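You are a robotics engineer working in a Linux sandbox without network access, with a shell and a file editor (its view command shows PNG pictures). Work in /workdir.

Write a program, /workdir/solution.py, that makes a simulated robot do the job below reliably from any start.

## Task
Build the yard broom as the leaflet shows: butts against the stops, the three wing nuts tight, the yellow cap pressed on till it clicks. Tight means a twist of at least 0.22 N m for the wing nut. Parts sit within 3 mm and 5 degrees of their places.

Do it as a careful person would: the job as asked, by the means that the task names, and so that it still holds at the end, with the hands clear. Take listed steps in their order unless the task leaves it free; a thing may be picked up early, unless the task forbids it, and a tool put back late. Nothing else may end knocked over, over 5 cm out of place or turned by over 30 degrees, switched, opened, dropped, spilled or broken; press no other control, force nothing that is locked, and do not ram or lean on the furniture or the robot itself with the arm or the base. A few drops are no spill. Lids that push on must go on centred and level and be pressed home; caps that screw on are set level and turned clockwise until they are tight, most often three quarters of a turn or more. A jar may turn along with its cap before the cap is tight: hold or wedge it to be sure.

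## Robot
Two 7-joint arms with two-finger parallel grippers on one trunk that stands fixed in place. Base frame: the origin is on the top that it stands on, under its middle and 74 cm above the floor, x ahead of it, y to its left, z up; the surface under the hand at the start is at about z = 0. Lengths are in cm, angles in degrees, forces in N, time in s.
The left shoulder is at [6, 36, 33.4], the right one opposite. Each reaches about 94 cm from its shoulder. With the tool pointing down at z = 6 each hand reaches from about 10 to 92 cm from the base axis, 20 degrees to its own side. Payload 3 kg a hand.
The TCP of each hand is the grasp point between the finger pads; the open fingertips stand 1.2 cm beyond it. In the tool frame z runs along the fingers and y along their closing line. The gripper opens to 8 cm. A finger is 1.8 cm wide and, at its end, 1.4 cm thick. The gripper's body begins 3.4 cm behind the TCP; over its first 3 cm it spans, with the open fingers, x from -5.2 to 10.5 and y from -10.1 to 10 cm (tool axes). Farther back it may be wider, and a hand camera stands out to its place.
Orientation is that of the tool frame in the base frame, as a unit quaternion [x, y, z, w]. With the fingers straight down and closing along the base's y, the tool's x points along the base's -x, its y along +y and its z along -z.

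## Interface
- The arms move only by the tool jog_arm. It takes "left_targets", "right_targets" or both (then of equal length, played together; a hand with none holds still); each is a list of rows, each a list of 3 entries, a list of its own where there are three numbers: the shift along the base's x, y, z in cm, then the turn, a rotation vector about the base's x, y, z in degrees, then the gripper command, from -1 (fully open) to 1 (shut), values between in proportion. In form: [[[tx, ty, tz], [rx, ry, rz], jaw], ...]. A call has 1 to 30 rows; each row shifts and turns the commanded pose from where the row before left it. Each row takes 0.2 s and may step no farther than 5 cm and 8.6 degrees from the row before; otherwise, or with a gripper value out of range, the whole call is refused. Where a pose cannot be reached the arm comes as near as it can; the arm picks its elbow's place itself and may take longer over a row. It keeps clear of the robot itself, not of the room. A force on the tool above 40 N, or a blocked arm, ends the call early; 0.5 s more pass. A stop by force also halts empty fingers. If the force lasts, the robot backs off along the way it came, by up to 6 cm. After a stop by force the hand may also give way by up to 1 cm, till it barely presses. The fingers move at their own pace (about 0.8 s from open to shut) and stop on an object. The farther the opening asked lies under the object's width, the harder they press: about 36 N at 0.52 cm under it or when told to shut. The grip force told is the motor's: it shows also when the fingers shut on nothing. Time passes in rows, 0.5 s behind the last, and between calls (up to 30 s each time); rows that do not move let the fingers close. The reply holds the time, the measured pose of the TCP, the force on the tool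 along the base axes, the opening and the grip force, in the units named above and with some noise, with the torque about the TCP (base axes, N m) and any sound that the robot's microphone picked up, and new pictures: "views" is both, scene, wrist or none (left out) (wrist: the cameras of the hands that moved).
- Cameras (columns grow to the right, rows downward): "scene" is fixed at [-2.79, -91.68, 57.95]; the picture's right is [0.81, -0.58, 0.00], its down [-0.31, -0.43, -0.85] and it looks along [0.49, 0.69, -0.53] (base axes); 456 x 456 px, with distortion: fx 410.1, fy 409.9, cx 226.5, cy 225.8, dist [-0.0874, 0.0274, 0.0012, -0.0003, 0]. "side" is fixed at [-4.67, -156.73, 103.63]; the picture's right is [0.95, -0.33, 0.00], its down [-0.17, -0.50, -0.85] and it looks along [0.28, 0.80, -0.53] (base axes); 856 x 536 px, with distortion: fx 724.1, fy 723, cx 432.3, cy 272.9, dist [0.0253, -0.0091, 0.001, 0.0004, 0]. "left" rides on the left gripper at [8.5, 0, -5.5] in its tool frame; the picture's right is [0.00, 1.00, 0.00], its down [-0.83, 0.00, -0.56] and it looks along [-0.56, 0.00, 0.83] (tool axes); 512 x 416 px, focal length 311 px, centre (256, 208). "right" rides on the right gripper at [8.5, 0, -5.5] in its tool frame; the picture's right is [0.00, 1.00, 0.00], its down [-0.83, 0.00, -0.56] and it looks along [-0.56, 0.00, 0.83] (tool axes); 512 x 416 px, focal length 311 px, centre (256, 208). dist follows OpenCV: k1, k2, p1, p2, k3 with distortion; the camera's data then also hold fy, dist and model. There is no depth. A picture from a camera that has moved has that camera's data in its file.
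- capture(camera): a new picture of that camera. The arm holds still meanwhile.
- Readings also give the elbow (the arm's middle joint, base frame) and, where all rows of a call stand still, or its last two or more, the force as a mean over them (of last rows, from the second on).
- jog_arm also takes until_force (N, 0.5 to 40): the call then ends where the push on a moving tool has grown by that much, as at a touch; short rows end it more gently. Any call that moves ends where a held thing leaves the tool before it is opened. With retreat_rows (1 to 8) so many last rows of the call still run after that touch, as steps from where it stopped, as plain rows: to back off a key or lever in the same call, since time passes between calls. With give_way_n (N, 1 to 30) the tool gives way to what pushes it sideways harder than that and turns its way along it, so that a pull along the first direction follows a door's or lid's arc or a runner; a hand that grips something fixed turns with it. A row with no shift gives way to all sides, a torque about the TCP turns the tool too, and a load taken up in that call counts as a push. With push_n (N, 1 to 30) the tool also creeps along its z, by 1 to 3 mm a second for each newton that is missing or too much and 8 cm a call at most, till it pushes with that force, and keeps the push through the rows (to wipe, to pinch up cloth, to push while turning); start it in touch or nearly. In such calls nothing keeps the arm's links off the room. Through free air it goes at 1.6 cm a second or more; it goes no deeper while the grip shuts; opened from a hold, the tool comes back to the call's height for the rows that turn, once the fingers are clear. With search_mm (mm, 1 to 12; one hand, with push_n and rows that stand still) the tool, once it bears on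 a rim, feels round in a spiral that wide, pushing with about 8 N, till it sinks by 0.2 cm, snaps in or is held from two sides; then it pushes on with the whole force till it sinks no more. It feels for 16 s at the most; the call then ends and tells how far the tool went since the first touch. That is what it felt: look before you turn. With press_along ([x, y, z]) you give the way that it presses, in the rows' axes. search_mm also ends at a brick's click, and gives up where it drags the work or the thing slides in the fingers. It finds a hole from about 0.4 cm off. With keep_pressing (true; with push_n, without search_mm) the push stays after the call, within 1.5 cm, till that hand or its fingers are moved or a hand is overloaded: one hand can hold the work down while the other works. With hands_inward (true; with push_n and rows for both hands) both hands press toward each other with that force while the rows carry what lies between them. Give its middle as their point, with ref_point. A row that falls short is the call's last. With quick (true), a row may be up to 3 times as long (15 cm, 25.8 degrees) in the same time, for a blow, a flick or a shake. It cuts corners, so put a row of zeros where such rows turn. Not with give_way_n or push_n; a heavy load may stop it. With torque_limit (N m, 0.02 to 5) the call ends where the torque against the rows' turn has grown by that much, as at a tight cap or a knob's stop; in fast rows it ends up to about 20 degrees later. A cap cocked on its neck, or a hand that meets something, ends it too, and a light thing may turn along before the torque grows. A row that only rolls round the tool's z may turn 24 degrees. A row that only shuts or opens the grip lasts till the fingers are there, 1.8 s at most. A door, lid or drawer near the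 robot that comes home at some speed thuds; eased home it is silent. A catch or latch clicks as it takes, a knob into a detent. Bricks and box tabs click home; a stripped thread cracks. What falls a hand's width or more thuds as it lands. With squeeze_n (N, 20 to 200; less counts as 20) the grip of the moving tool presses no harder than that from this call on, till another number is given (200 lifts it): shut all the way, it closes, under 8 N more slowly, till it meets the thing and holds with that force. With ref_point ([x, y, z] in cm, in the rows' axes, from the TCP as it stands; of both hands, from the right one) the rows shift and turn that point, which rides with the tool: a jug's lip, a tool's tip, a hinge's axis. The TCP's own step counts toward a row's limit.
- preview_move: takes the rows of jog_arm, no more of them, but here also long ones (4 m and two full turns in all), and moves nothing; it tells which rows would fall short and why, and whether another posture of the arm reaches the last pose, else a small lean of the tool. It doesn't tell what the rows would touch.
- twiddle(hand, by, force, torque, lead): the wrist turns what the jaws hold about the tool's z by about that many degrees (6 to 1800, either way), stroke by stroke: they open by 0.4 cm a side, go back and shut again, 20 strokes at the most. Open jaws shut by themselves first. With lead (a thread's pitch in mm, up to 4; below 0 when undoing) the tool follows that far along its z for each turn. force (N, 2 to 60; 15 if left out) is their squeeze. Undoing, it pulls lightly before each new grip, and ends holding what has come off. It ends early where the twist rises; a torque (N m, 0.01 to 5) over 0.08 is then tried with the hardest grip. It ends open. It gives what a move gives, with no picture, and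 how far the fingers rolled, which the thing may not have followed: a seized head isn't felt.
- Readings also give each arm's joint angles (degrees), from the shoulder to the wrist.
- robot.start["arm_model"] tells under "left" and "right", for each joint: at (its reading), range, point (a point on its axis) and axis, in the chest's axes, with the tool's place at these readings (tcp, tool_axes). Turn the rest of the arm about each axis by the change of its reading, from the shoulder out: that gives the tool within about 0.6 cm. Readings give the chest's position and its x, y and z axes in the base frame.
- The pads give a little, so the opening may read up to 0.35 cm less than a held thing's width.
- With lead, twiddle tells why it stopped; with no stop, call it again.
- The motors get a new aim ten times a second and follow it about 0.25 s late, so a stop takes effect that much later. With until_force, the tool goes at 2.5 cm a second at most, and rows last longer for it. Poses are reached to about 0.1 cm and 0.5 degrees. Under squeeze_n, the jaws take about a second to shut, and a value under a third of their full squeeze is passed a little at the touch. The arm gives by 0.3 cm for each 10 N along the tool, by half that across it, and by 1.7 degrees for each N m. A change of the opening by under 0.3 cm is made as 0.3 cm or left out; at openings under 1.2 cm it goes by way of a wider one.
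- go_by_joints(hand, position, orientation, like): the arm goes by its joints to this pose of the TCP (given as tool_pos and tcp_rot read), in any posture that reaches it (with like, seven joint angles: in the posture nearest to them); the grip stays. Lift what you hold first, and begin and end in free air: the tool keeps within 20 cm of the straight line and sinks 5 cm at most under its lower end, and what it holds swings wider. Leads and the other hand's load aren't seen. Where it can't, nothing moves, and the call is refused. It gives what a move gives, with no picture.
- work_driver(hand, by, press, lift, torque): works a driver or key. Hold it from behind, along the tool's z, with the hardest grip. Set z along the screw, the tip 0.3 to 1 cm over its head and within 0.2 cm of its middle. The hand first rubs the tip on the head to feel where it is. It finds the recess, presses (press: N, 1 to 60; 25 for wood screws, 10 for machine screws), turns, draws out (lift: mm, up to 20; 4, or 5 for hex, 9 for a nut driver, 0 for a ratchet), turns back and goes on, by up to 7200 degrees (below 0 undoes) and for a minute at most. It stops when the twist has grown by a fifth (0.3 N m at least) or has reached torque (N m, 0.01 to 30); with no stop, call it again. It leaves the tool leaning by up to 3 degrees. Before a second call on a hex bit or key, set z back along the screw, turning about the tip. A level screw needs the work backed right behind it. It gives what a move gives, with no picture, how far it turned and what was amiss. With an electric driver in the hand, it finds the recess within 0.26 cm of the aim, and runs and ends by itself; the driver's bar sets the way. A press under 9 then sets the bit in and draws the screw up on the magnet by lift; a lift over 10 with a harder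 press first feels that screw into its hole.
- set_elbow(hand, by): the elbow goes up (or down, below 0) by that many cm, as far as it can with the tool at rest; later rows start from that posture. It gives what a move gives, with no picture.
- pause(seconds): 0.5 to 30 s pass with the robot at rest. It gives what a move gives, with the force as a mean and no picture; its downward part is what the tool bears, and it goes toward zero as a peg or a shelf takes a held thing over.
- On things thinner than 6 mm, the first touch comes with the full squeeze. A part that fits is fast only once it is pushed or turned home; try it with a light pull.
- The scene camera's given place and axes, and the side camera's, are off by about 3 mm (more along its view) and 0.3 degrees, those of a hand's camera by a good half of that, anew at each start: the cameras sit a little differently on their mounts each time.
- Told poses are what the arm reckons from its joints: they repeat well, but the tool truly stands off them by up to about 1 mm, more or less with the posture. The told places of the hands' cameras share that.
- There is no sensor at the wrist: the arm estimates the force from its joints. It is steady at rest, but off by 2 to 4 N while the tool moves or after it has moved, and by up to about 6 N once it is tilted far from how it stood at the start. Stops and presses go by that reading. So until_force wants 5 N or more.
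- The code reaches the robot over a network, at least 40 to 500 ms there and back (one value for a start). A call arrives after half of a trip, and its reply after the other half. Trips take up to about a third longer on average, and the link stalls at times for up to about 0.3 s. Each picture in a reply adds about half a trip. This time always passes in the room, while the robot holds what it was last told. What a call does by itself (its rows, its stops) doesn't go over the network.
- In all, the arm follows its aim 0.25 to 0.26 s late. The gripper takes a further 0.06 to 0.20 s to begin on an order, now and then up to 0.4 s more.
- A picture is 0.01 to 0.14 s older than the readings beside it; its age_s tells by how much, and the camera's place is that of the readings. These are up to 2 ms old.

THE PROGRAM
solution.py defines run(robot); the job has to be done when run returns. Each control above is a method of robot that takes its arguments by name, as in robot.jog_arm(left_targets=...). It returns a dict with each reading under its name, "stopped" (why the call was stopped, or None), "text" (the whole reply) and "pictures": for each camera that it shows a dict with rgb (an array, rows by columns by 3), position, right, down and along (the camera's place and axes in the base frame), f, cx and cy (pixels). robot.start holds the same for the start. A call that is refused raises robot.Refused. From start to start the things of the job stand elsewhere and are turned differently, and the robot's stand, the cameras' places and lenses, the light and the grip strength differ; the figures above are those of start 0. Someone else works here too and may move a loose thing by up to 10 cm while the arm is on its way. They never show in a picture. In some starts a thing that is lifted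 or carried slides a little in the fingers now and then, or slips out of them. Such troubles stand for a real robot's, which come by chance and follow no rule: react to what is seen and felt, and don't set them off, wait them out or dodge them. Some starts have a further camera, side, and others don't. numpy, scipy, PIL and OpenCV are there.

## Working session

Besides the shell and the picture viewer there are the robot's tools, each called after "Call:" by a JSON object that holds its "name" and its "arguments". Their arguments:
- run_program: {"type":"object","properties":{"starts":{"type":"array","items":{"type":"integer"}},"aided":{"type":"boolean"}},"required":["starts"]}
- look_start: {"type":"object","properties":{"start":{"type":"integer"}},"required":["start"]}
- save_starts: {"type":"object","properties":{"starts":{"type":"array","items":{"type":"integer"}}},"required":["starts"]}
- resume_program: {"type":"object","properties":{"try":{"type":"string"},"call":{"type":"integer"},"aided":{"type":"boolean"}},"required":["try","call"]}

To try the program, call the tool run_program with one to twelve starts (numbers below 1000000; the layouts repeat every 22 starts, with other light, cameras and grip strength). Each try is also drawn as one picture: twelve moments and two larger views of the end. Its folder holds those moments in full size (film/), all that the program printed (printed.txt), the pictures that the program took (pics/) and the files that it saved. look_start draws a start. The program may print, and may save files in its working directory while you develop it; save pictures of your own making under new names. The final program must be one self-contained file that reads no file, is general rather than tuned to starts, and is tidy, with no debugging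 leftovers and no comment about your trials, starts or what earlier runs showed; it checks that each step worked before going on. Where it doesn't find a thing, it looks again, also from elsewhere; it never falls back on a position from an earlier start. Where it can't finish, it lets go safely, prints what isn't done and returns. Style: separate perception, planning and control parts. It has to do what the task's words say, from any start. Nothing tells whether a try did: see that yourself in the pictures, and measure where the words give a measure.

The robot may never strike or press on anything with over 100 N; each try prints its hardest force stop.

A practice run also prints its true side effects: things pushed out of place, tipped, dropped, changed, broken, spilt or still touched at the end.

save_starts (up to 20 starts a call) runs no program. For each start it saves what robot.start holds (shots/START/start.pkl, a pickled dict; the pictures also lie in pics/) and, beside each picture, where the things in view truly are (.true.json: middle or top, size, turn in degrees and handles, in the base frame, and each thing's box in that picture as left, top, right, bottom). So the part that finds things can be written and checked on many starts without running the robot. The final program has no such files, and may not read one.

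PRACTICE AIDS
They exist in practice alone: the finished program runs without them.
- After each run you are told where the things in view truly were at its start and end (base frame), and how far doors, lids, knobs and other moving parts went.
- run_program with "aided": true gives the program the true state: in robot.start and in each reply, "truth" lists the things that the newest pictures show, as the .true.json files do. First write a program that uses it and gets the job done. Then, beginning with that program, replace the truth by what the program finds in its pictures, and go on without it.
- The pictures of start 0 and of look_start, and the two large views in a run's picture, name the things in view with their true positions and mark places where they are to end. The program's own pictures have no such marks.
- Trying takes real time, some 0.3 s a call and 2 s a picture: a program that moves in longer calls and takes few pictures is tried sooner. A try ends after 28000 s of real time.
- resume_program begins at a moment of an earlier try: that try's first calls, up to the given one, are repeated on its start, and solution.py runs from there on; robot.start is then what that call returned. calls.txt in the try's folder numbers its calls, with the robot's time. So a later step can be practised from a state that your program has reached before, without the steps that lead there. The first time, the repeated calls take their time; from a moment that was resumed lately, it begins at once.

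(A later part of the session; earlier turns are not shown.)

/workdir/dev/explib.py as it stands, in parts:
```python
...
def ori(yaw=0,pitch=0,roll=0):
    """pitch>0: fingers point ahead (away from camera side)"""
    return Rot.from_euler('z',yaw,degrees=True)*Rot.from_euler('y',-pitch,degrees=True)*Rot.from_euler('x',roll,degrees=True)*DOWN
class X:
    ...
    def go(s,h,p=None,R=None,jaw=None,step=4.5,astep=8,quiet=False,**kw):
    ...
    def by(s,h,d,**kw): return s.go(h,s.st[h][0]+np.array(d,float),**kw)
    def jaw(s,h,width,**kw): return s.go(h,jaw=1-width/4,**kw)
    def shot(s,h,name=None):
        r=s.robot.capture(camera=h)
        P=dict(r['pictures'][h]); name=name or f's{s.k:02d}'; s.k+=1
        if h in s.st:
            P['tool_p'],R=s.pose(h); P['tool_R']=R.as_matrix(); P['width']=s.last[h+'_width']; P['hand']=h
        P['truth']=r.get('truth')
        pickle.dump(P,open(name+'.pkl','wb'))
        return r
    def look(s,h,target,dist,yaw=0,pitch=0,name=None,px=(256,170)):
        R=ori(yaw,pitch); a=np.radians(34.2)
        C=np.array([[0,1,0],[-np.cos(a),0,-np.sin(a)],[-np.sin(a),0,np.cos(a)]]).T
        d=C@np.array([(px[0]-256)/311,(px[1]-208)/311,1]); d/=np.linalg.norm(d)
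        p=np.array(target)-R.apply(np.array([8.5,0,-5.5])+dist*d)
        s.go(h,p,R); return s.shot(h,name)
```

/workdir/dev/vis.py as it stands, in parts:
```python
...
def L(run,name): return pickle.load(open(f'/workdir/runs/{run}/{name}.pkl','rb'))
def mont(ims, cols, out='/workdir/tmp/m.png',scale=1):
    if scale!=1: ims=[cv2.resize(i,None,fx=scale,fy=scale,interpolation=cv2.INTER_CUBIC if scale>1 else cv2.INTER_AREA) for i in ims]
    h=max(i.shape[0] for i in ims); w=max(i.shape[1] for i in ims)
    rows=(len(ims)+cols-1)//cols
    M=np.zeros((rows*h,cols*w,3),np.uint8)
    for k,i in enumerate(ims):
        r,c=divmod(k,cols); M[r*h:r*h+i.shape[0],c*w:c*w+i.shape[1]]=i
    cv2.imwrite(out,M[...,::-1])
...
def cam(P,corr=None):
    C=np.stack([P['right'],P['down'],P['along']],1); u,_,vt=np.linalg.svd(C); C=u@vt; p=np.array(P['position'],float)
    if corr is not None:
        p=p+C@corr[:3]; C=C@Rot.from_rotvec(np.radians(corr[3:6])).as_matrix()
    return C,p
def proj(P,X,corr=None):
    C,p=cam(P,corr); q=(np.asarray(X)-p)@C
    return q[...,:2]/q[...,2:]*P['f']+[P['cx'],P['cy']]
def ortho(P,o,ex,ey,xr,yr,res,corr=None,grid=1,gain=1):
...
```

View /workdir/tmp/m.png

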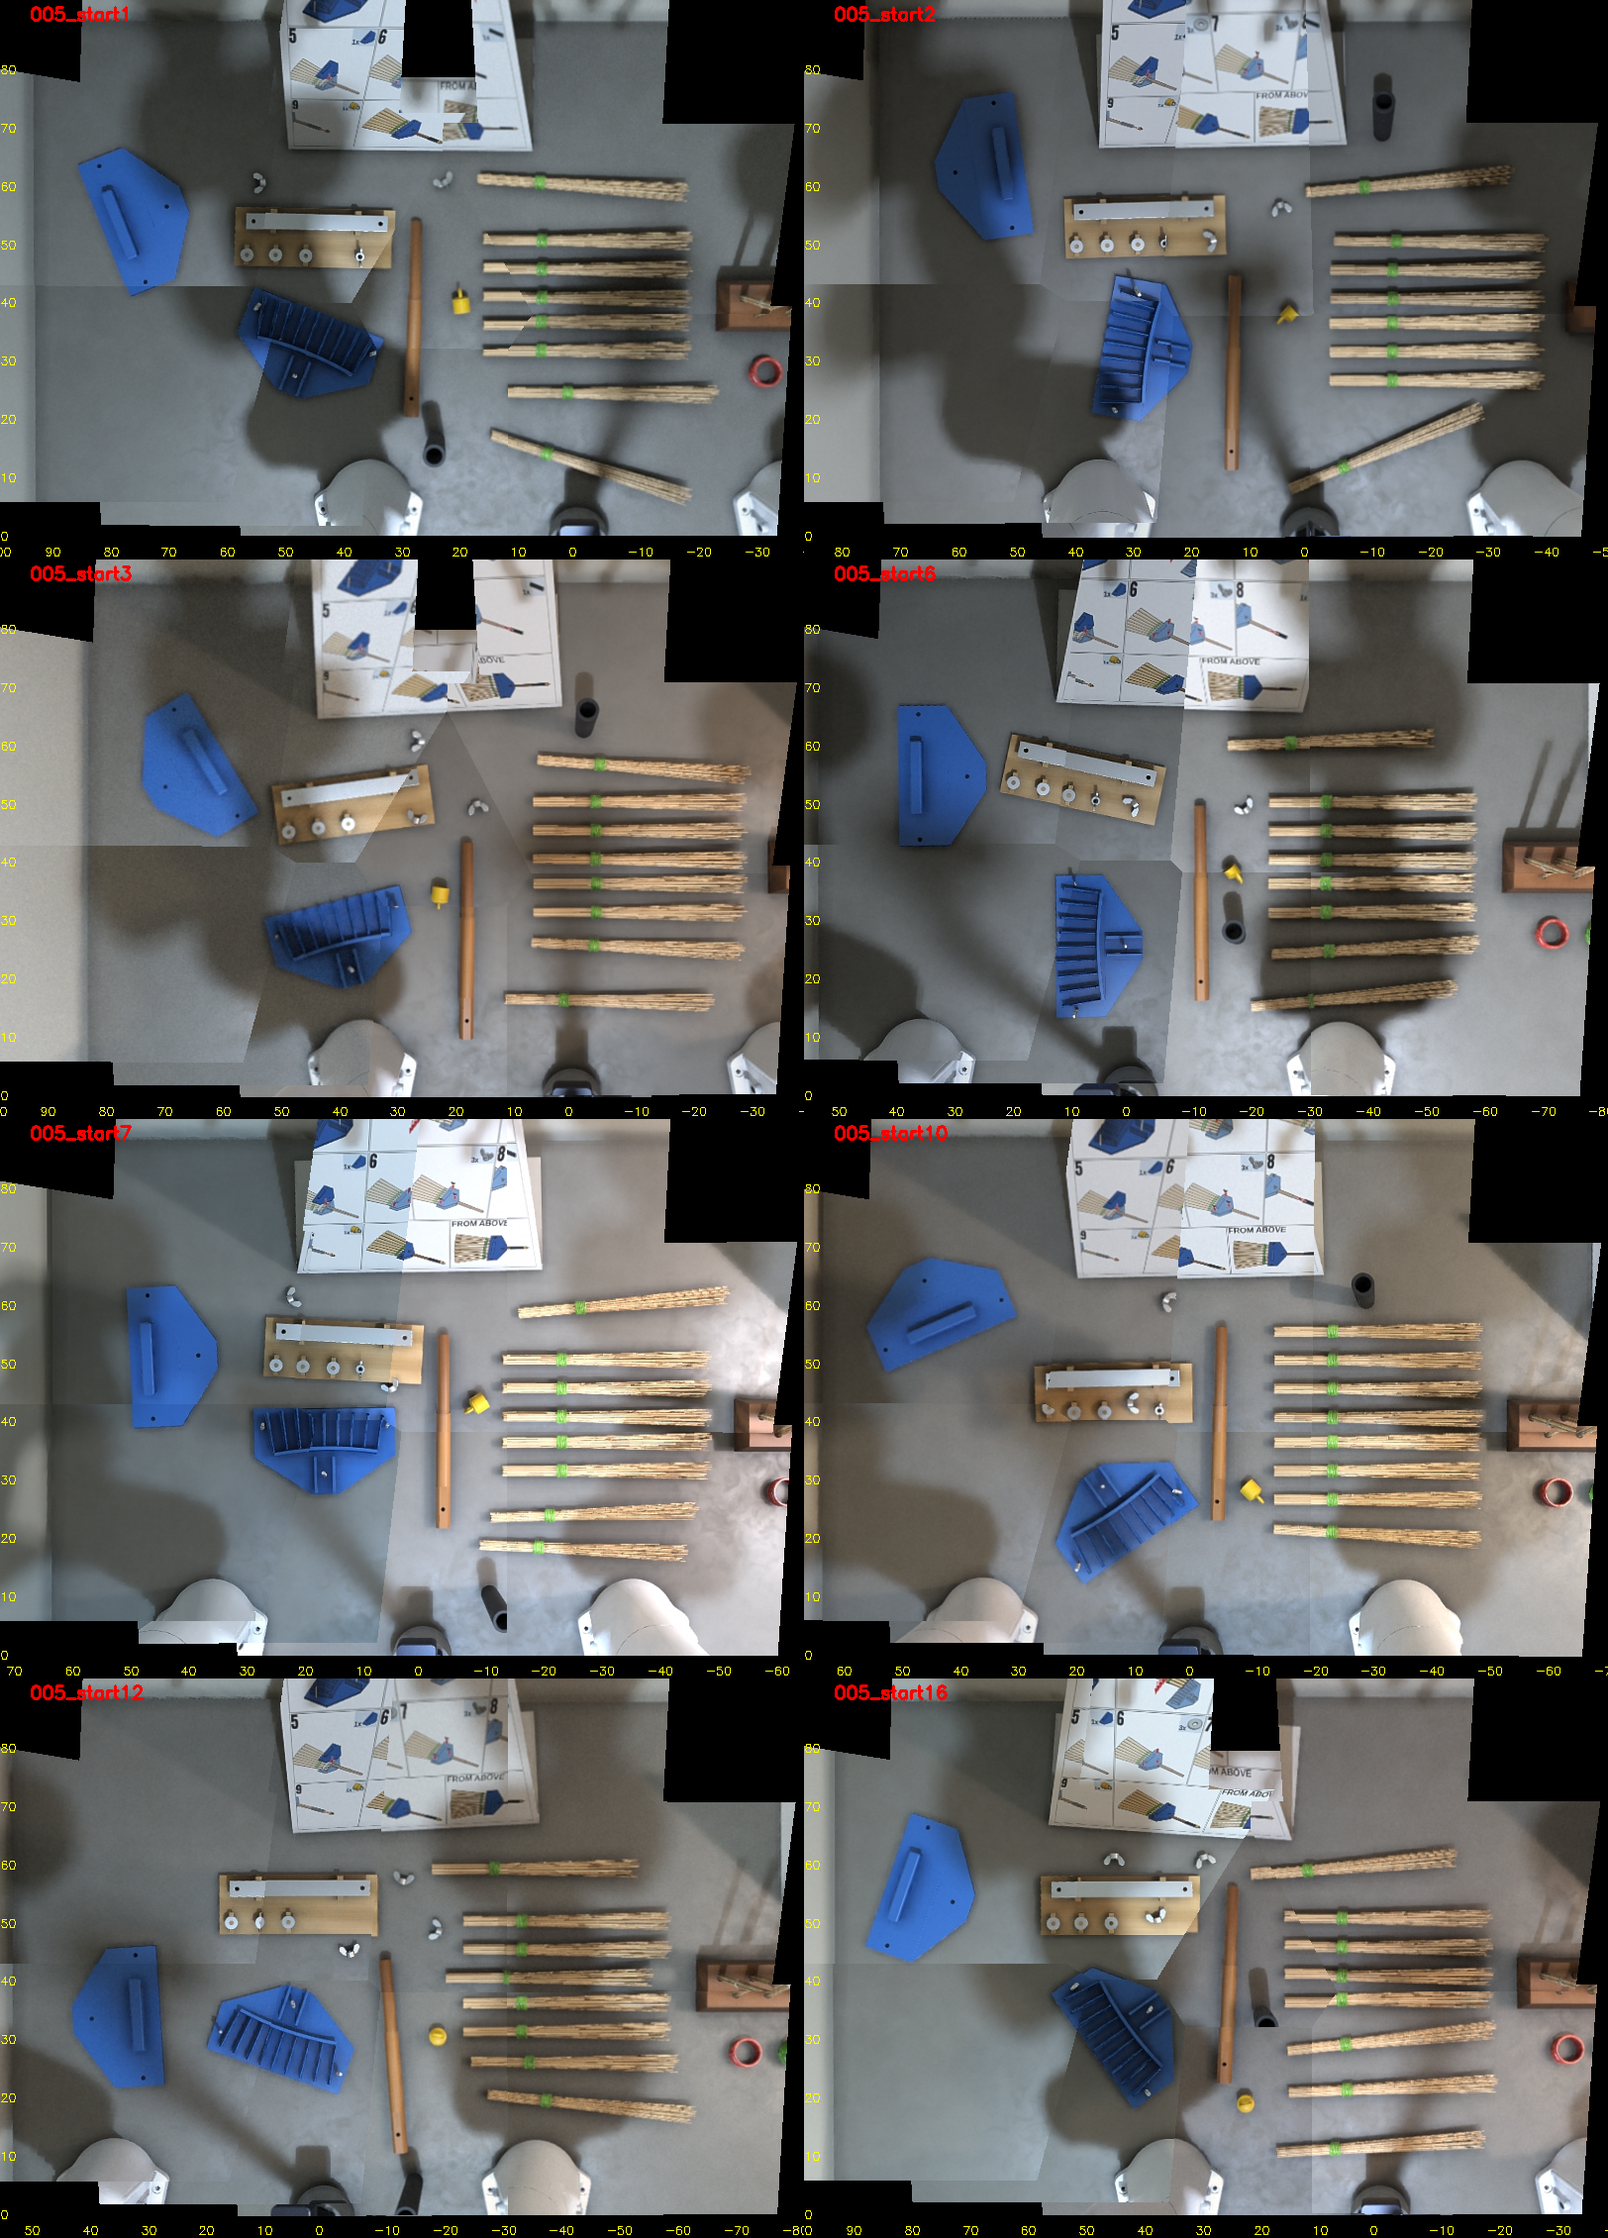

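```bash
cd /workdir
mkdir -p src; cat > src/p00_head.py <<'E'
"""Build the yard broom of the leaflet with two arms and their hand cameras.

Lengths are in cm, angles in degrees, forces in N. The file has five parts: the
shapes of the things, perception, planning, control, and the steps of the job.
"""
import itertools
from collections import namedtuple

import cv2
import numpy as np
from scipy import ndimage
from scipy.spatial.transform import Rotation

EX, EY, EZ = np.eye(3)


class Trouble(Exception):
    """A step did not work out; the message tells what was seen or felt."""


def unit(v):
    v = np.asarray(v, float)
    return v / np.maximum(np.linalg.norm(v, axis=-1, keepdims=True), 1e-12)


def wrap(angle, period=360.0):
    return (angle + period / 2) % period - period / 2


def heading(v):
    return float(np.degrees(np.arctan2(v[1], v[0])))


def level(yaw):
    """The level unit vector with this heading."""
    return np.array([np.cos(np.radians(yaw)), np.sin(np.radians(yaw)), 0.0])


def turn(vector):
    """Rotation matrix of a rotation vector in degrees."""
    return cv2.Rodrigues(np.radians(np.asarray(vector, float)))[0]


def turn_vector(matrix):
    return np.degrees(Rotation.from_matrix(matrix).as_rotvec())


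class Pose:
    """A rigid motion: rotation matrix R, then shift p."""

    def __init__(self, p=(0, 0, 0), R=None):
        self.p = np.array(p, float)
        self.R = np.eye(3) if R is None else np.array(R, float)

    @staticmethod
    def flat(x, y, z, yaw):
        return Pose((x, y, z), turn(yaw * EZ))

    @property
    def yaw(self):
        return heading(self.R[:, 0])

    def __call__(self, points):
        return np.asarray(points, float) @ self.R.T + self.p

    def __matmul__(self, other):
        return Pose(self(other.p), self.R @ other.R)

    def inv(self):
        return Pose(-self.R.T @ self.p, self.R.T)

    def shifted(self, shift):
        return Pose(self.p + shift, self.R)

    def varied(self, change):
        """The pose after a shift change[:3] and a turn change[3:], both in its own axes."""
        return self @ Pose(change[:3], turn(change[3:6]))


def tool_pose(p, yaw=0.0, pitch=0.0, roll=0.0):
    """Fingers down, the camera looking along yaw; pitch > 0 points the fingers that way too."""
    return Pose(p, turn(yaw * EZ) @ turn(-pitch * EY) @ turn(roll * EX) @ np.diag([-1.0, 1.0, -1.0]))
E
cat > dev/ba.py <<'E'
import sys; sys.path.insert(0,'/workdir/dev')
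from vis import *
from scipy import ndimage
from scipy.optimize import least_squares
def seg(a,b,n,m=0.08):
    a=np.array(a,float);b=np.array(b,float);t=np.linspace(m,1-m,n)[:,None]
    return a+t*(b-a),np.tile((b-a)/np.linalg.norm(b-a),(n,1))
def circ(c,r,n,e1=(1,0,0),e2=(0,1,0),a0=0,a1=360):
    a=np.radians(np.linspace(a0,a1,n,endpoint=False))[:,None]; e1=np.array(e1);e2=np.array(e2)
    return np.array(c)+r*(np.cos(a)*e1+np.sin(a)*e2), -np.sin(a)*e1+np.cos(a)*e2
def cyl(a,b,r,eye,n,m=0.08):
    a=np.array(a,float);b=np.array(b,float);d=(b-a)/np.linalg.norm(b-a); v=eye-a; v=v-d*(v@d); D=np.linalg.norm(v); v/=D; s=np.cross(d,v)
    k=r/D; o=np.sqrt(1-k*k)
    return [seg(a+r*(k*v+o*s),b+r*(k*v+o*s),n,m),seg(b+r*(k*v-o*s),a+r*(k*v-o*s),n,m)]
def measure(img,uv,nrm,rng,pol):
    s=np.arange(-rng-2,rng+2.01,0.5); tan=nrm[:,::-1]*[1,-1]
    prof=0
    for t in(-1,0,1):
        q=(uv+t*tan)[:,None]+s[None,:,None]*nrm[:,None]; q=q.astype(np.float32)
        prof=prof+cv2.remap(img,q[...,0],q[...,1],cv2.INTER_CUBIC)/3
    g=ndimage.gaussian_filter1d(prof,1.4,axis=1,order=1)*2
    g=np.linalg.norm(g,axis=-1) if g.ndim==3 else g*pol
    sc=g*np.exp(-.5*(s/rng)**2); k=np.argmax(sc[:,4:-4],1)+4; i=np.arange(len(k))
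    for _ in range(2): k=np.clip(np.where(g[i,k+1]>g[i,k],k+1,np.where(g[i,k-1]>g[i,k],k-1,k)),1,len(s)-2)
    a,b,c=g[i,k-1],g[i,k],g[i,k+1]; den=a-2*b+c
    off=s[k]+0.5*np.clip(0.5*(a-c)/np.where(den<0,den,-1),-1,1)
    ok=(b>3)&(uv[:,0]>4)&(uv[:,0]<507)&(uv[:,1]>4)&(uv[:,1]<411)&~((uv[:,1]>280)&(abs(uv[:,0]-256)>105))
    return off,ok
def fit(Ps,model,par,free,rngs=(7,4,2,1.5),sig={},verbose=True,camf=None):
    """model(par,eye,k)->list of (pts,tans) in world. par: dict; 'c0'..'c5' camera corr"""
    par=dict(par)
    def corr(p,k):
        return np.array([p.get(f'c{i}',0) for i in range(6)])
    def PP(p,k):
        P=Ps[k]
        if camf: P=camf(P,p,k)
        return P
    def pts(p,k):
        P=PP(p,k); c=corr(p,k); m=model(p,cam(P,c)[1],k); X=np.vstack([a for a,b in m]); T=np.vstack([b for a,b in m])
        uv=proj(P,X,c); return uv,X,T,P,c
    imgs=[P['rgb'].astype(np.float32) for P in Ps]
    x0=np.array([par.get(f,0) for f in free]); xs=x0.copy(); sg=np.array([sig.get(f,1.0) for f in free])
    for rng in rngs:
        obs=[]
        for k in range(len(Ps)):
            uv,X,T,P,c=pts(par,k); t=proj(P,X+0.01*T,c)-uv; t/=np.linalg.norm(t,axis=1,keepdims=True); n=t[:,::-1]*[1,-1]
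            off,ok=measure(imgs[k],uv,n,rng,0); obs.append((uv+off[:,None]*n,n,ok))
        def res(x):
            p=dict(par,**dict(zip(free,x)))
            return np.concatenate([(((pts(p,k)[0]-o[0])*o[1]).sum(1))[o[2]] for k,o in enumerate(obs)]+[(x-x0)/sg*0.3])
        r=least_squares(res,xs,loss='cauchy',f_scale=max(0.3,rng/5),max_nfev=12); xs=r.x; par.update(zip(free,xs))
    e=np.abs(r.fun)
    if verbose: print('med %.3f inl %.2f n %d'%(np.median(e),(e<0.7).mean(),len(e)),' '.join(f'{f}={par[f]:.3f}' for f in free))
    def draw(k,sc=2,box=None):
        im=cv2.resize(Ps[k]['rgb'],None,fx=sc,fy=sc,interpolation=cv2.INTER_CUBIC); uv=pts(par,k)[0]
        for (u,v),o,n,ok in zip(uv,*obs[k]):
            if abs(u)<2000 and abs(v)<2000: cv2.circle(im,(int((u+.5)*sc),int((v+.5)*sc)),1,(0,255,0) if ok and abs(((u,v)-o)@n)<0.7 else (255,0,0),-1)
        if box: im=im[box[1]*sc:box[3]*sc,box[0]*sc:box[2]*sc]
        return im
    return par,draw
def place(m,x,y,yaw,z=0):
    R=Rot.from_euler('z',yaw,degrees=True).as_matrix(); return [(a@R.T+[x,y,z],b@R.T) for a,b in m]
def local(e,x,y,yaw,z=0):
    R=Rot.from_euler('z',yaw,degrees=True).as_matrix(); return (e-[x,y,z])@R
def prism(poly,z0,z1,eye,n=14,both=False):
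    out=[]
    for a,b in zip(poly,poly[1:]+poly[:1]):
        a=np.array(a);b=np.array(b); nn=np.array([b[1]-a[1],a[0]-b[0]]); z=z0 if (eye[:2]-a)@nn>0 and not both else z1
        out.append(seg([*a,z],[*b,z],n))
    return out
E
cat > dev/ba_shell.py <<'E'
from ba import *
N='shell-100 shell-50 shell0 shell50 shellT70 shellT-15 shellT-105 shellT-180 shellF shellG shellH chan groove'.split()
Ps=[L('004_start0',n) for n in N]
def model(p,eye,k):
    e=local(eye,p['x'],p['y'],p['yaw'])
    poly=[(-p['L'],-p['W']),(p['kx'],-p['W']),(p['L'],-p['ny']),(p['L'],p['ny']),(p['kx'],p['W']),(-p['L'],p['W'])]
    m=prism(poly,0,p['t'],e,both=True)
    for c in((p['sx'],p['sy']),(p['sx'],-p['sy']),(p['hx'],0)):
        m+=cyl([*c,1.5],[*c,p['sz']],p['sr'],e,8)
        m.append(circ([*c,p['sz']],p['tr'],16))
    for s in(1,-1):
        for y in(p['ci'],p['co']): m.append(seg([p['c0x'],s*y,p['ch']],[p['c1x'],s*y,p['ch']],10))
        for x in(p['c0x'],p['c1x']): m.append(seg([x,s*p['ci'],p['ch']],[x,s*p['co'],p['ch']],2,0.35))
    for r in(p['wi'],p['wo']):
        R=p['R']; m.append(circ([r+R,0,p['wh']],R,30,a0=171,a1=189.6))
    return place(m,p['x'],p['y'],p['yaw'],p['z'])
par=dict(x=31.6,y=7.3,z=0,yaw=165,L=7.4,W=12,kx=1,ny=2.4,t=0.3,sx=-3.9,sy=10.7,hx=4.2,sz=4.8,sr=.3,tr=.27,ci=1.25,co=1.65,c0x=1.2,c1x=7.1,ch=2,wi=-.4,wo=.15,R=52,wh=2.2)
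C=[f'c{i}' for i in range(6)]
sig=dict(R=20,z=0.3)
par,d=fit(Ps,model,par,['x','y','yaw','sx','sy','hx','ch','wh']+C,rngs=(7,5,3),sig=sig)
par0=par
par,d=fit(Ps,model,par0,[k for k in par if k not in('z',)],rngs=(3,2,1.5,1.5),sig=sig)
mont([d(8,2,(0,0,512,280)),d(11,2,(0,100,512,380)),d(12,2,(0,0,512,280)),d(2,2,(0,0,512,280))],2)
a=np.radians(34.2); NM=np.array([[0,1,0],[-np.cos(a),0,-np.sin(a)],[-np.sin(a),0,np.cos(a)]]).T
def camf(P,p,k):
    Q=dict(P); Cc=P['tool_R']@NM; Q['position']=P['tool_p']+P['tool_R']@[8.5,0,-5.5]; return Q
par,d=fit(Ps,model,par,[k for k in par if k not in('z',)],rngs=(3,2,1.5,1.5),sig=sig,camf=camf)
E
cd dev; time python3 ba_shell.py
```

```text
med 0.506 inl 0.61 n 3503 x=31.696 y=7.388 yaw=165.307 sx=-3.855 sy=10.531 hx=4.188 ch=1.880 wh=2.095 c0=0.023 c1=0.071 c2=0.025 c3=0.150 c4=0.102 c5=0.123
med 0.212 inl 0.89 n 3523 x=31.681 y=7.389 yaw=165.442 L=7.396 W=12.003 kx=0.942 ny=2.328 t=0.609 sx=-3.914 sy=10.607 hx=4.193 sz=4.851 sr=0.308 tr=0.202 ci=1.287 co=1.672 c0x=1.251 c1x=7.165 ch=1.988 wi=-0.382 wo=0.151 R=54.556 wh=2.235 c0=0.042 c1=0.064 c2=-0.200 c3=-0.006 c4=0.081 c5=-0.052
med 0.223 inl 0.87 n 3522 x=31.612 y=7.286 yaw=165.303 L=7.414 W=12.033 kx=0.950 ny=2.341 t=0.625 sx=-3.926 sy=10.641 hx=4.207 sz=4.869 sr=0.307 tr=0.200 ci=1.292 co=1.675 c0x=1.241 c1x=7.191 ch=2.004 wi=-0.377 wo=0.157 R=54.692 wh=2.254 c0=0.041 c1=0.045 c2=-0.276 c3=-0.082 c4=0.077 c5=0.092
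real	0m17.739s
user	0m24.631s
sys	0m0.096s
```

View /workdir/tmp/m.png

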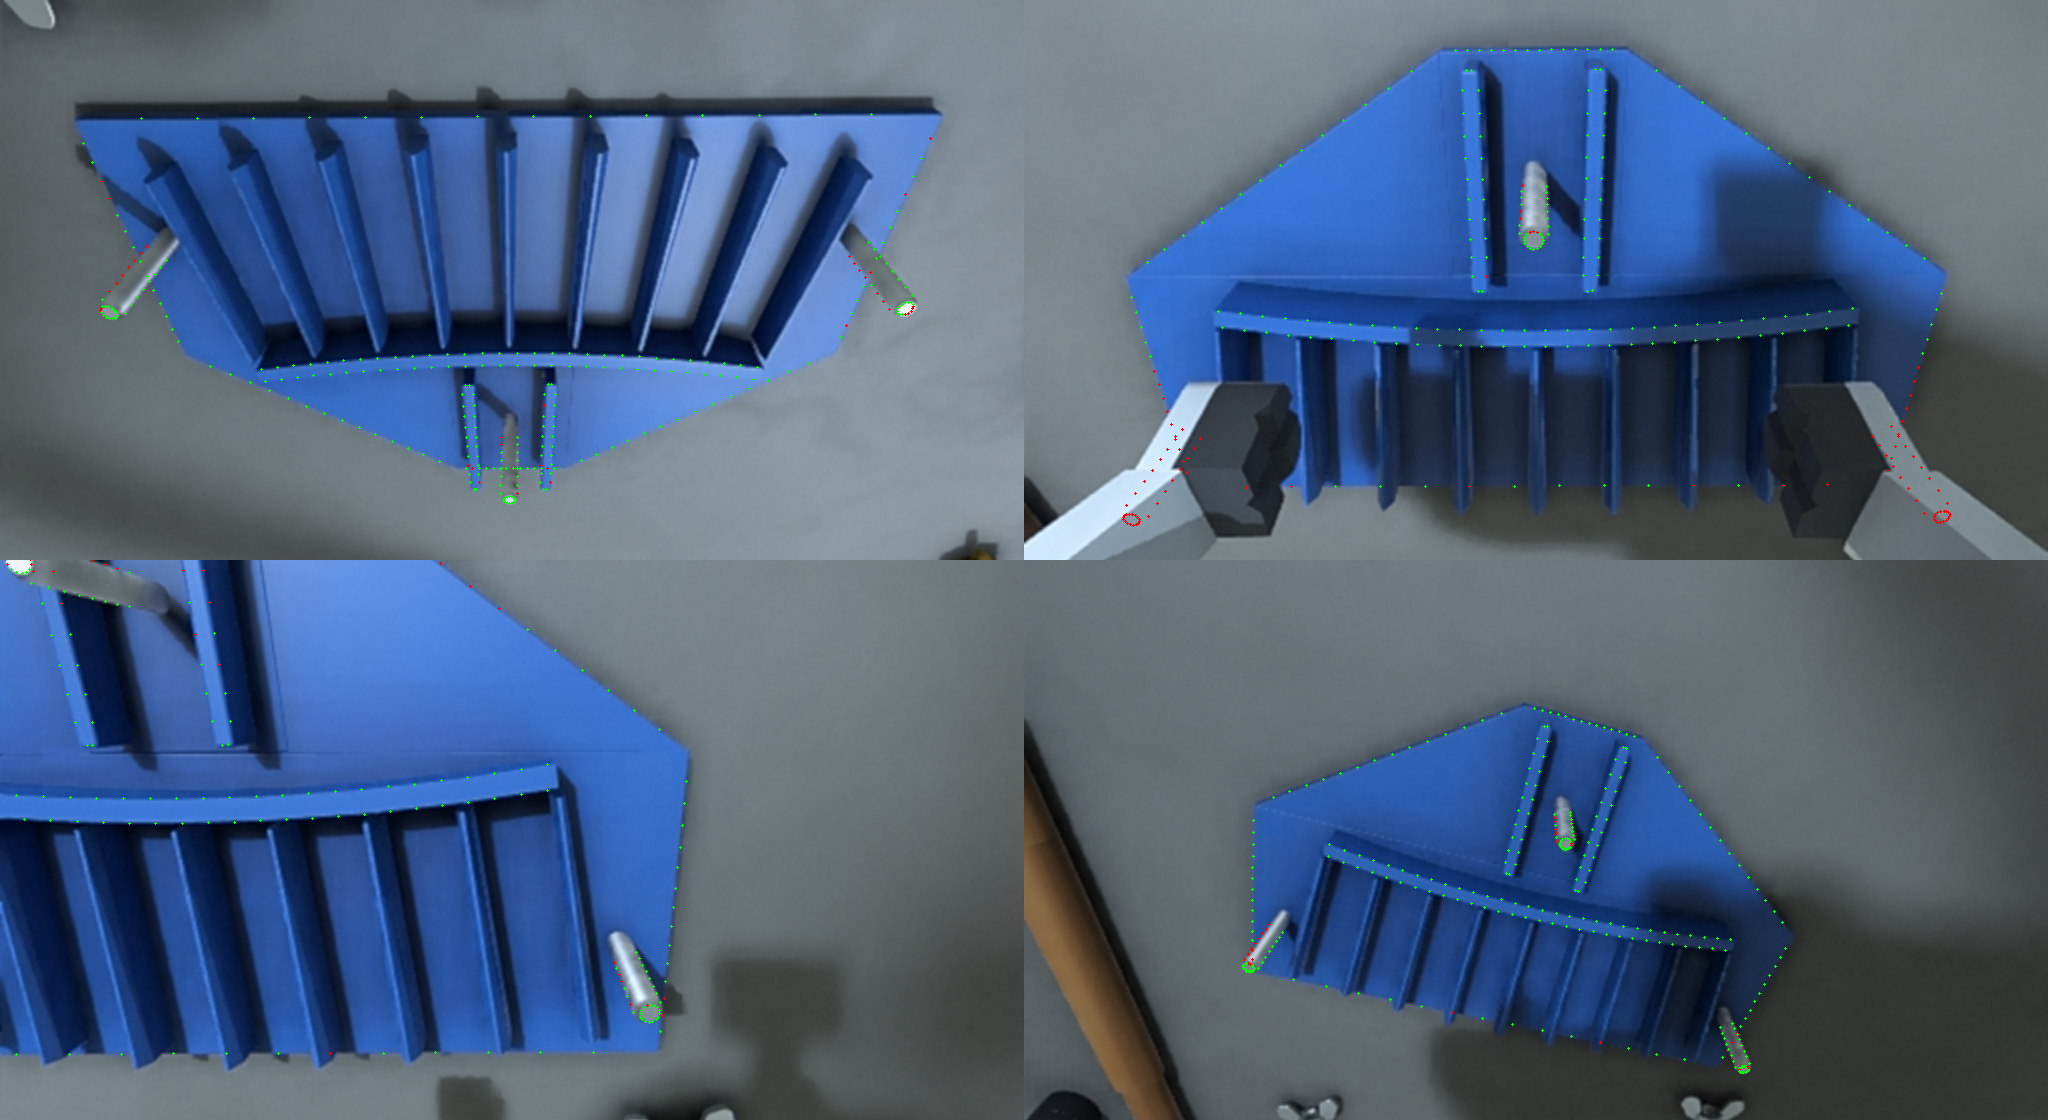

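```bash
cd /workdir/dev; cat >> ba.py <<'E'
a_=np.radians(34.2); NM=np.array([[0,1,0],[-np.cos(a_),0,-np.sin(a_)],[-np.sin(a_),0,np.cos(a_)]]).T
def toolcam(P):
    Q=dict(P); Q['position']=P['tool_p']+P['tool_R']@[8.5,0,-5.5]; return Q
C0=dict(c0=0.041,c1=0.045,c2=-0.23,c3=-0.082,c4=0.077,c5=0.092)
c0=np.array(list(C0.values()))
E
cat > ba2.py <<'E'
from ba import *
G=lambda N:[toolcam(L('004_start0',n)) for n in N.split()]
# cover
Ps=G('cover cover2 wall')
def model(p,eye,k):
    e=local(eye,p['x'],p['y'],p['yaw'])
    poly=[(-p['L'],-p['W']),(p['kx'],-p['W']),(p['L'],-p['ny']),(p['L'],p['ny']),(p['kx'],p['W']),(-p['L'],p['W'])]
    m=prism(poly,0,p['t'],e,both=True)
    for c in((p['sx'],p['sy']),(p['sx'],-p['sy']),(p['hx'],0)): m.append(circ([*c,p['t']],p['hr'],16))
    m+=prism([(p['b0'],-p['bl']),(p['b1'],-p['bl']),(p['b1'],p['bl']),(p['b0'],p['bl'])],0,p['bh'],e,both=True)
    return place(m,p['x'],p['y'],p['yaw'])
par=dict(x=64.5,y=36.4,yaw=19,L=7.4,W=12,kx=.95,ny=2.33,t=0.4,sx=-3.9,sy=10.6,hx=4.2,hr=.38,b0=-3.9,b1=-2.3,bl=5.5,bh=2.15)
free=list(par); par.update(C0)
par,d1=fit(Ps,model,par,['x','y','yaw','t','b0','b1','bl'],rngs=(7,5,3))
par,d1=fit(Ps,model,par,free,rngs=(3,2,1.5))
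# bar
Ps=G('tray shell0 washers groove')
def model(p,eye,k):
    e=local(eye,p['x'],p['y'],p['yaw'])
    m=prism([(-p['w'],-p['l']),(p['w'],-p['l']),(p['w'],p['l']),(-p['w'],p['l'])],2.0,p['t'],e,both=True)
    for s in(1,-1): m.append(circ([0,s*p['sy'],p['t']],p['hr'],16))
    for k in range(3):
        c=[p['wx'],p['wy']+k*p['wd'],p['wz']]; m+=[circ(c,p['ro'],24),circ(c,p['ri'],12)]
    m+=prism([(p['t0'],p['t2']),(p['t1'],p['t2']),(p['t1'],p['t3']),(p['t0'],p['t3'])],0,p['tz'],e,both=True)
    return place(m,p['x'],p['y'],p['yaw'])
par=dict(x=57.2,y=4.3,yaw=3,w=1.3,l=11.8,t=2.3,sy=10.6,hr=.4,wx=-5.6,wy=1.5,wd=5,wz=1.9,ro=1,ri=.33,t0=-8.1,t1=2.2,t2=-12.8,t3=13.4,tz=0.8)
free=list(par); par.update(C0)
par,d2=fit(Ps,model,par,['x','y','yaw','t0','t1','t2','t3'],rngs=(9,7,5,3))
par,d2=fit(Ps,model,par,free,rngs=(3,2,1.5))
ims=[d1(0,2,(70,0,450,280)),d2(0,2,(40,20,420,300))]
# nut ortho
P=toolcam(L('004_start0','nutly'))
ims.append(ortho(P,[45,17,0.85],[0,1,0],[-1,0,0],(-3,3),(-2.5,2.5),0.009,c0,grid=.5))
P=toolcam(L('004_start0','nutup2'))
ims.append(ortho(P,[52,-4,0],[-1,0,0],[0,0,1],(-3,3),(0,4),0.009,c0,grid=.5))
mont(ims,2)
for n in ('nutup','nutly'):
    print([t for t in L('004_start0',n)['truth'] if 'nut' in t['name']])
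E
python3 ba2.py
```

```text
med 0.374 inl 0.78 n 570 x=64.544 y=36.436 yaw=18.641 t=0.625 b0=-4.589 b1=-2.521 bl=5.806
med 0.118 inl 0.90 n 571 x=64.588 y=36.457 yaw=18.651 L=7.451 W=12.073 kx=0.953 ny=2.363 t=0.490 sx=-3.930 sy=10.668 hx=4.226 hr=0.353 b0=-4.570 b1=-2.456 bl=5.865 bh=1.901
med 0.607 inl 0.56 n 770 x=57.276 y=4.295 yaw=2.976 t0=-7.731 t1=1.865 t2=-13.524 t3=13.496
med 0.283 inl 0.81 n 780 x=57.282 y=4.287 yaw=2.999 w=1.331 l=11.812 t=2.315 sy=10.630 hr=0.350 wx=-5.675 wy=1.507 wd=4.978 wz=1.999 ro=1.093 ri=0.355 t0=-7.738 t1=1.853 t2=-13.497 t3=13.493 tz=0.829
[]
[]
```

View /workdir/tmp/m.png

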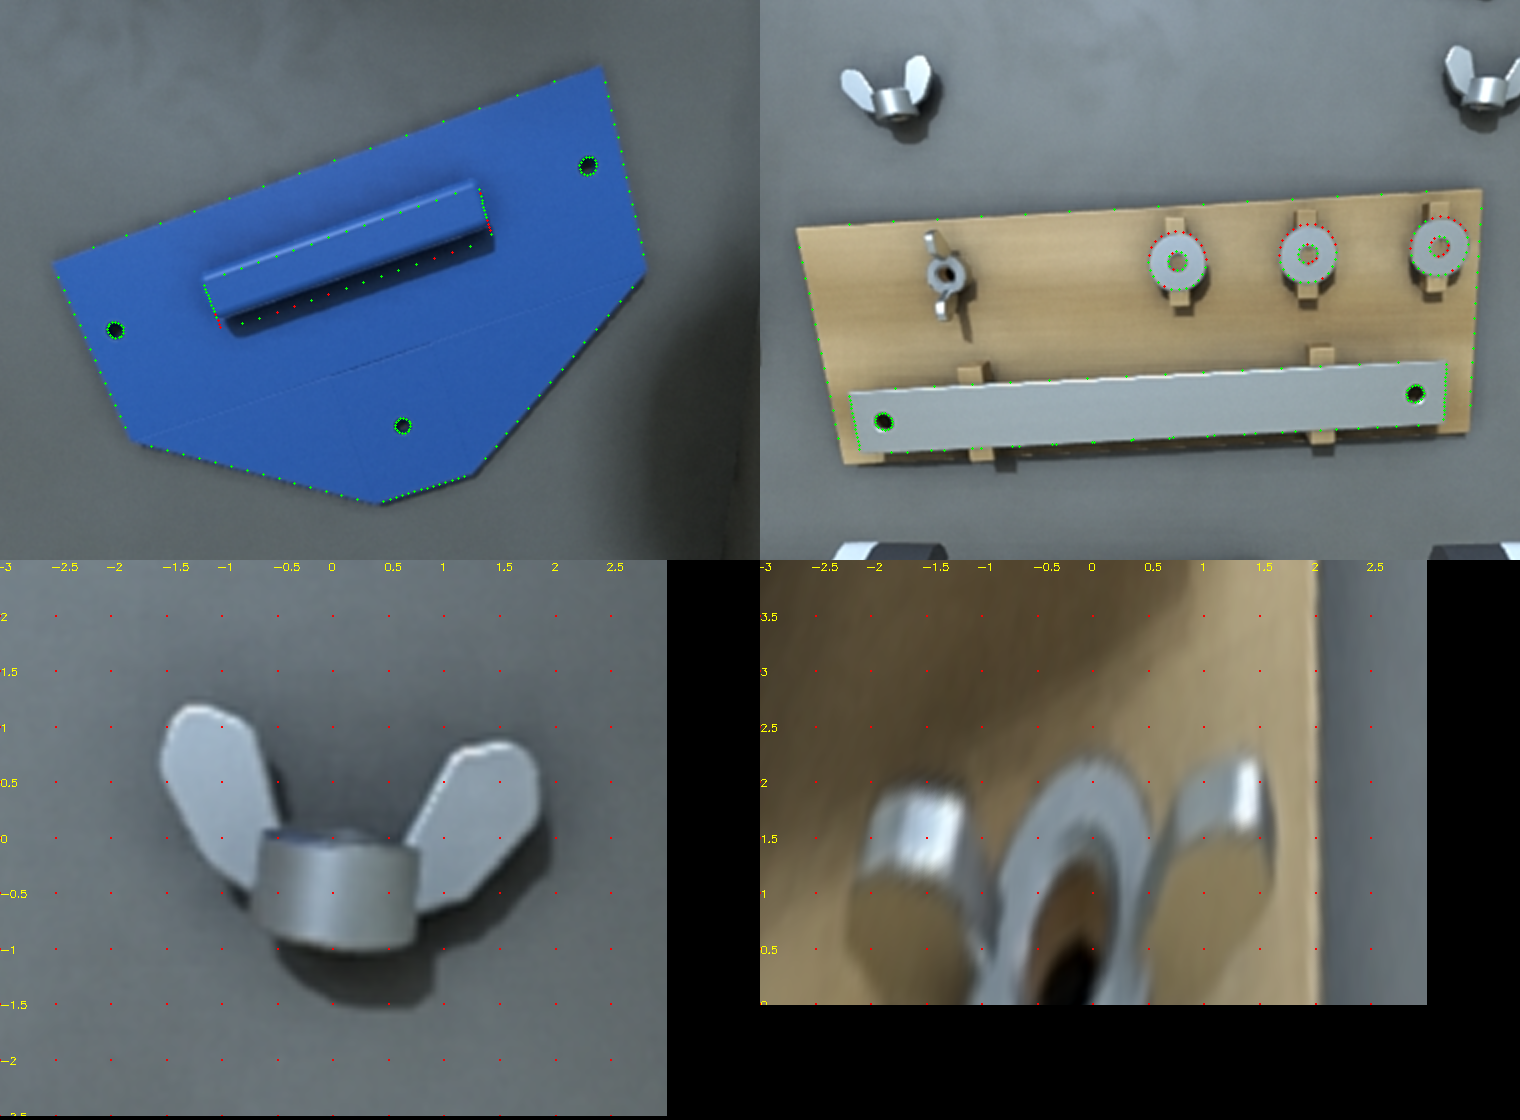

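```bash
cd /workdir
cat > solution.py <<'E'
import sys; sys.path.insert(0,'/workdir/dev')
from explib import *
def run(robot):
    sys.stdout=open('log.txt','w',buffering=1)
    x=X(robot)
    x.go('right',[45,-40,30],ori(0,0))
    x.go('left',[62,-5,20],ori(0,15))
    for w in (8,6,4,2,0):
        x.jaw('left',w); x.shot('left',f'fl{w}')
    x.jaw('left',8)
    x.go('left',[45,25,30],ori(0,0))
    x.go('right',[62,-15,20],ori(0,15))
    for w in (8,4):
        x.jaw('right',w); x.shot('right',f'fr{w}')
    x.jaw('right',8)
    x.go('right',[45,-25,30],ori(0,0))
    S=[31.6,7.3,1]
    x.go('left',[45,35,30],ori(0,0))
    for yaw,pit in ((0,0),(60,0),(120,0),(165,-20),(75,-26),(-15,-26)):
        x.look('right',S,27,yaw,pit,f'rshell{yaw}')
    x.look('right',[6,-13,1],20,120,-10,'cap1')
    x.look('right',[6,-13,1],18,60,-25,'cap2')
    x.go('right',[45,-25,30],ori(90,0))
    x.go('left',[45,15,25],ori(0,0))
    x.look('right',[45,15,30],38,90,50,'g1')
    x.go('left',[45,15,25],ori(-90,0)); x.shot('right','g2')
    x.go('left',[45,15,25],ori(-180,0)); x.shot('right','g3')
    x.go('left',[45,15,25],ori(0,0))
    x.go('right',[45,-30,30],ori(0,0))
    x.go('left',[35,25,10],ori(-40,0))
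    for k in range(3):
        r=robot.pause(seconds=0.5); print(r['left_tool_pos'],r['left_tcp_rot'],r['left_wrist_force'],r['left_moment'])
    for d in (0.02,0.02,0.02,0.05,0.05,-0.02,-0.02,-0.05,-0.05,-0.1,0.1):
        x.by('left',[d,d,d])
    print(robot.preview_move(left_targets=[[[0,0,0],[0,0,-170],-1],[[0,0,0],[0,0,-100],-1],[[90,0,0],[0,0,0],-1]]))
    sys.stdout=sys.__stdout__
E
```

```text
(no output)
```

Call:
{"name": "run_program", "arguments": {"starts": [0]}}

```text
start 0: the program ran to its end; ended at 79 s after 64 calls; force stops 0; side effects: none; picture: runs/006_start0/film.png
truly, at the start (base frame, cm): grooved broom shell middle [31.6, 7.3, 2.4], turned 165.0 degrees; broom bundle middle [18.3, -41.6, 1.2], turned -89.0 degrees; broom bundle middle [25.6, -41.7, 1.2], turned -86.0 degrees; broom bundle middle [31.6, -39.5, 1.2], turned -90.0 degrees; broom bundle middle [36.2, -40.4, 1.2], turned -90.0 degrees; broom bundle middle [41.2, -41.0, 1.2], turned -90.0 degrees; broom bundle middle [46.0, -41.0, 1.2], turned -90.0 degrees; broom bundle middle [50.8, -41.0, 1.2], turned -90.0 degrees; broom bundle middle [56.5, -34.4, 1.2], turned -90.0 degrees; broom handle middle [38.5, -13.5, 1.2], turned -180.0 degrees; handle grip middle [45.6, -19.1, 5.5], turned -115.0 degrees; clamp bar middle [57.2, 4.3, 2.2], turned 3.0 degrees; broom head cover middle [64.5, 36.4, 1.1], turned 19.0 degrees; washer middle [51.0, 15.5, 1.8], turned 93.0 degrees; washer middle [51.3, 10.5, 1.8], turned 93.0 degrees; washer middle [51.6, 5.5, 1.8], turned 93.0 degrees
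truly, at the end (base frame, cm): grooved broom shell middle [31.6, 7.3, 2.4], turned 165.0 degrees; broom bundle middle [18.3, -41.6, 1.2], turned -89.0 degrees; broom bundle middle [25.6, -41.7, 1.2], turned -86.0 degrees; broom bundle middle [31.6, -39.5, 1.2], turned -90.0 degrees; broom bundle middle [36.2, -40.4, 1.2], turned -90.0 degrees; broom bundle middle [41.2, -41.0, 1.2], turned -90.0 degrees; broom bundle middle [46.0, -41.0, 1.2], turned -90.0 degrees; broom bundle middle [50.8, -41.0, 1.2], turned -90.0 degrees; broom bundle middle [56.5, -34.4, 1.2], turned -90.0 degrees; broom handle middle [38.5, -13.5, 1.2], turned -180.0 degrees; handle grip middle [45.6, -19.1, 5.5], turned -115.0 degrees; clamp bar middle [57.2, 4.3, 2.2], turned 3.0 degrees; broom head cover middle [64.5, 36.4, 1.1], turned 19.0 degrees; washer middle [51.0, 15.5, 1.8], turned 93.0 degrees; washer middle [51.3, 10.5, 1.8], turned 93.0 degrees; washer middle [51.6, 5.5, 1.8], turned 93.0 degrees
```

```bash
cd /workdir; ls runs | tail -1; tail -18 runs/006_start0/log.txt | cut -c1-900; cd dev; python3 -c "
from vis import *
R='006_start0'
ims=[L(R,n)['rgb'] for n in 'g1 g2 g3'.split()]
ims+=[cv2.resize(L(R,'fl8')['rgb'][275:379,40:168],None,fx=4,fy=4,interpolation=cv2.INTER_CUBIC),cv2.resize(L(R,'fl2')['rgb'][275:379,192:320],None,fx=4,fy=4,interpolation=cv2.INTER_CUBIC),L(R,'cap1')['rgb']]
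mont(ims,3)"
```

```text
006_start0
62.3 left [45. 15. 25.] err [ 0.02  0.02 -0.03] [ 0.11 -0.34  0.34] F [1.2, 0.6, 1.2] w 7.98 0.2  
65.4 right [ 45. -30.  30.] err [-0.09 -0.19  0.15] [-0.8  -0.46  2.18] F [0.6, 1.4, 0.4] w 8.0 0.1  
67.1 left [35. 25. 10.] err [ 0.   -0.03  0.  ] [ 0.03 -0.25 -0.13] F [1.2, -0.7, 0.4] w 7.98 0.1  
[35.04, 24.96, 10.03] [0.341, 0.94, 0.001, 0.002] [1.3, -0.7, 0.5] [0.16, 0.17, 0.18]
[35.03, 24.96, 10.03] [0.341, 0.94, 0.001, 0.002] [1.3, -0.7, 0.5] [0.15, 0.17, 0.18]
[35.03, 24.96, 10.03] [0.341, 0.94, 0.001, 0.002] [1.3, -0.7, 0.4] [0.15, 0.17, 0.18]
71.0 left [35.02 25.02 10.02] err [ 0.01 -0.06  0.01] [ 0.03 -0.25  0.12] F [1.2, -0.7, 0.4] w 7.98 0.0  
71.8 left [35.04 25.04 10.04] err [ 0.07 -0.01 -0.03] [ 0.03 -0.25  0.12] F [1.2, -0.9, 0.9] w 7.98 0.0  
72.5 left [35.06 25.06 10.06] err [ 0.04 -0.03 -0.05] [ 0.03 -0.25  0.12] F [1.0, -1.1, 0.9] w 7.98 0.1  
73.3 left [35.11 25.11 10.11] err [0.04 0.02 0.02] [ 0.03 -0.25  0.12] F [2.2, -1.5, 1.3] w 7.98 0.1  
74.0 left [35.16 25.16 10.16] err [-0.01 -0.04 -0.03] [ 0.03 -0.25  0.12] F [2.4, -1.5, 1.3] w 7.98 0.0  
74.8 left [35.14 25.14 10.14] err [ 0.01 -0.02 -0.01] [ 0.03 -0.25  0.12] F [2.2, -1.4, 1.4] w 7.98 0.1  
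75.5 left [35.12 25.12 10.12] err [0.03 0.   0.01] [ 0.03 -0.25  0.12] F [2.3, -1.4, 1.3] w 7.98 0.1  
76.2 left [35.07 25.07 10.07] err [ 0.02 -0.02  0.04] [ 0.03 -0.25  0.01] F [1.2, -1.2, 0.9] w 7.98 0.1  
77.0 left [35.02 25.02 10.02] err [0.07 0.02 0.  ] [ 0.03 -0.25  0.12] F [1.5, -1.4, 0.5] w 7.98 0.0  
77.8 left [34.92 24.92  9.92] err [0.02 0.01 0.03] [ 0.03 -0.25  0.01] F [0.0, 0.6, 0.8] w 7.98 0.1  
78.5 left [35.02 25.02 10.02] err [-0.01  0.    0.04] [ 0.03 -0.25  0.12] F [0.2, -0.4, 0.2] w 7.98 0.1  
{'stopped': None, 'text': "left hand would fall short: row 2, 3 (row 2: the arm would meet the robot's body; short by 0.0 cm and 44.0 degrees; no clear posture reaches the last pose from here)", 'left hand would fall short': "row 2, 3 (row 2: the arm would meet the robot's body; short by 0.0 cm and 44.0 degrees; no clear posture reaches the last pose from here)", 'pictures': {}}
```

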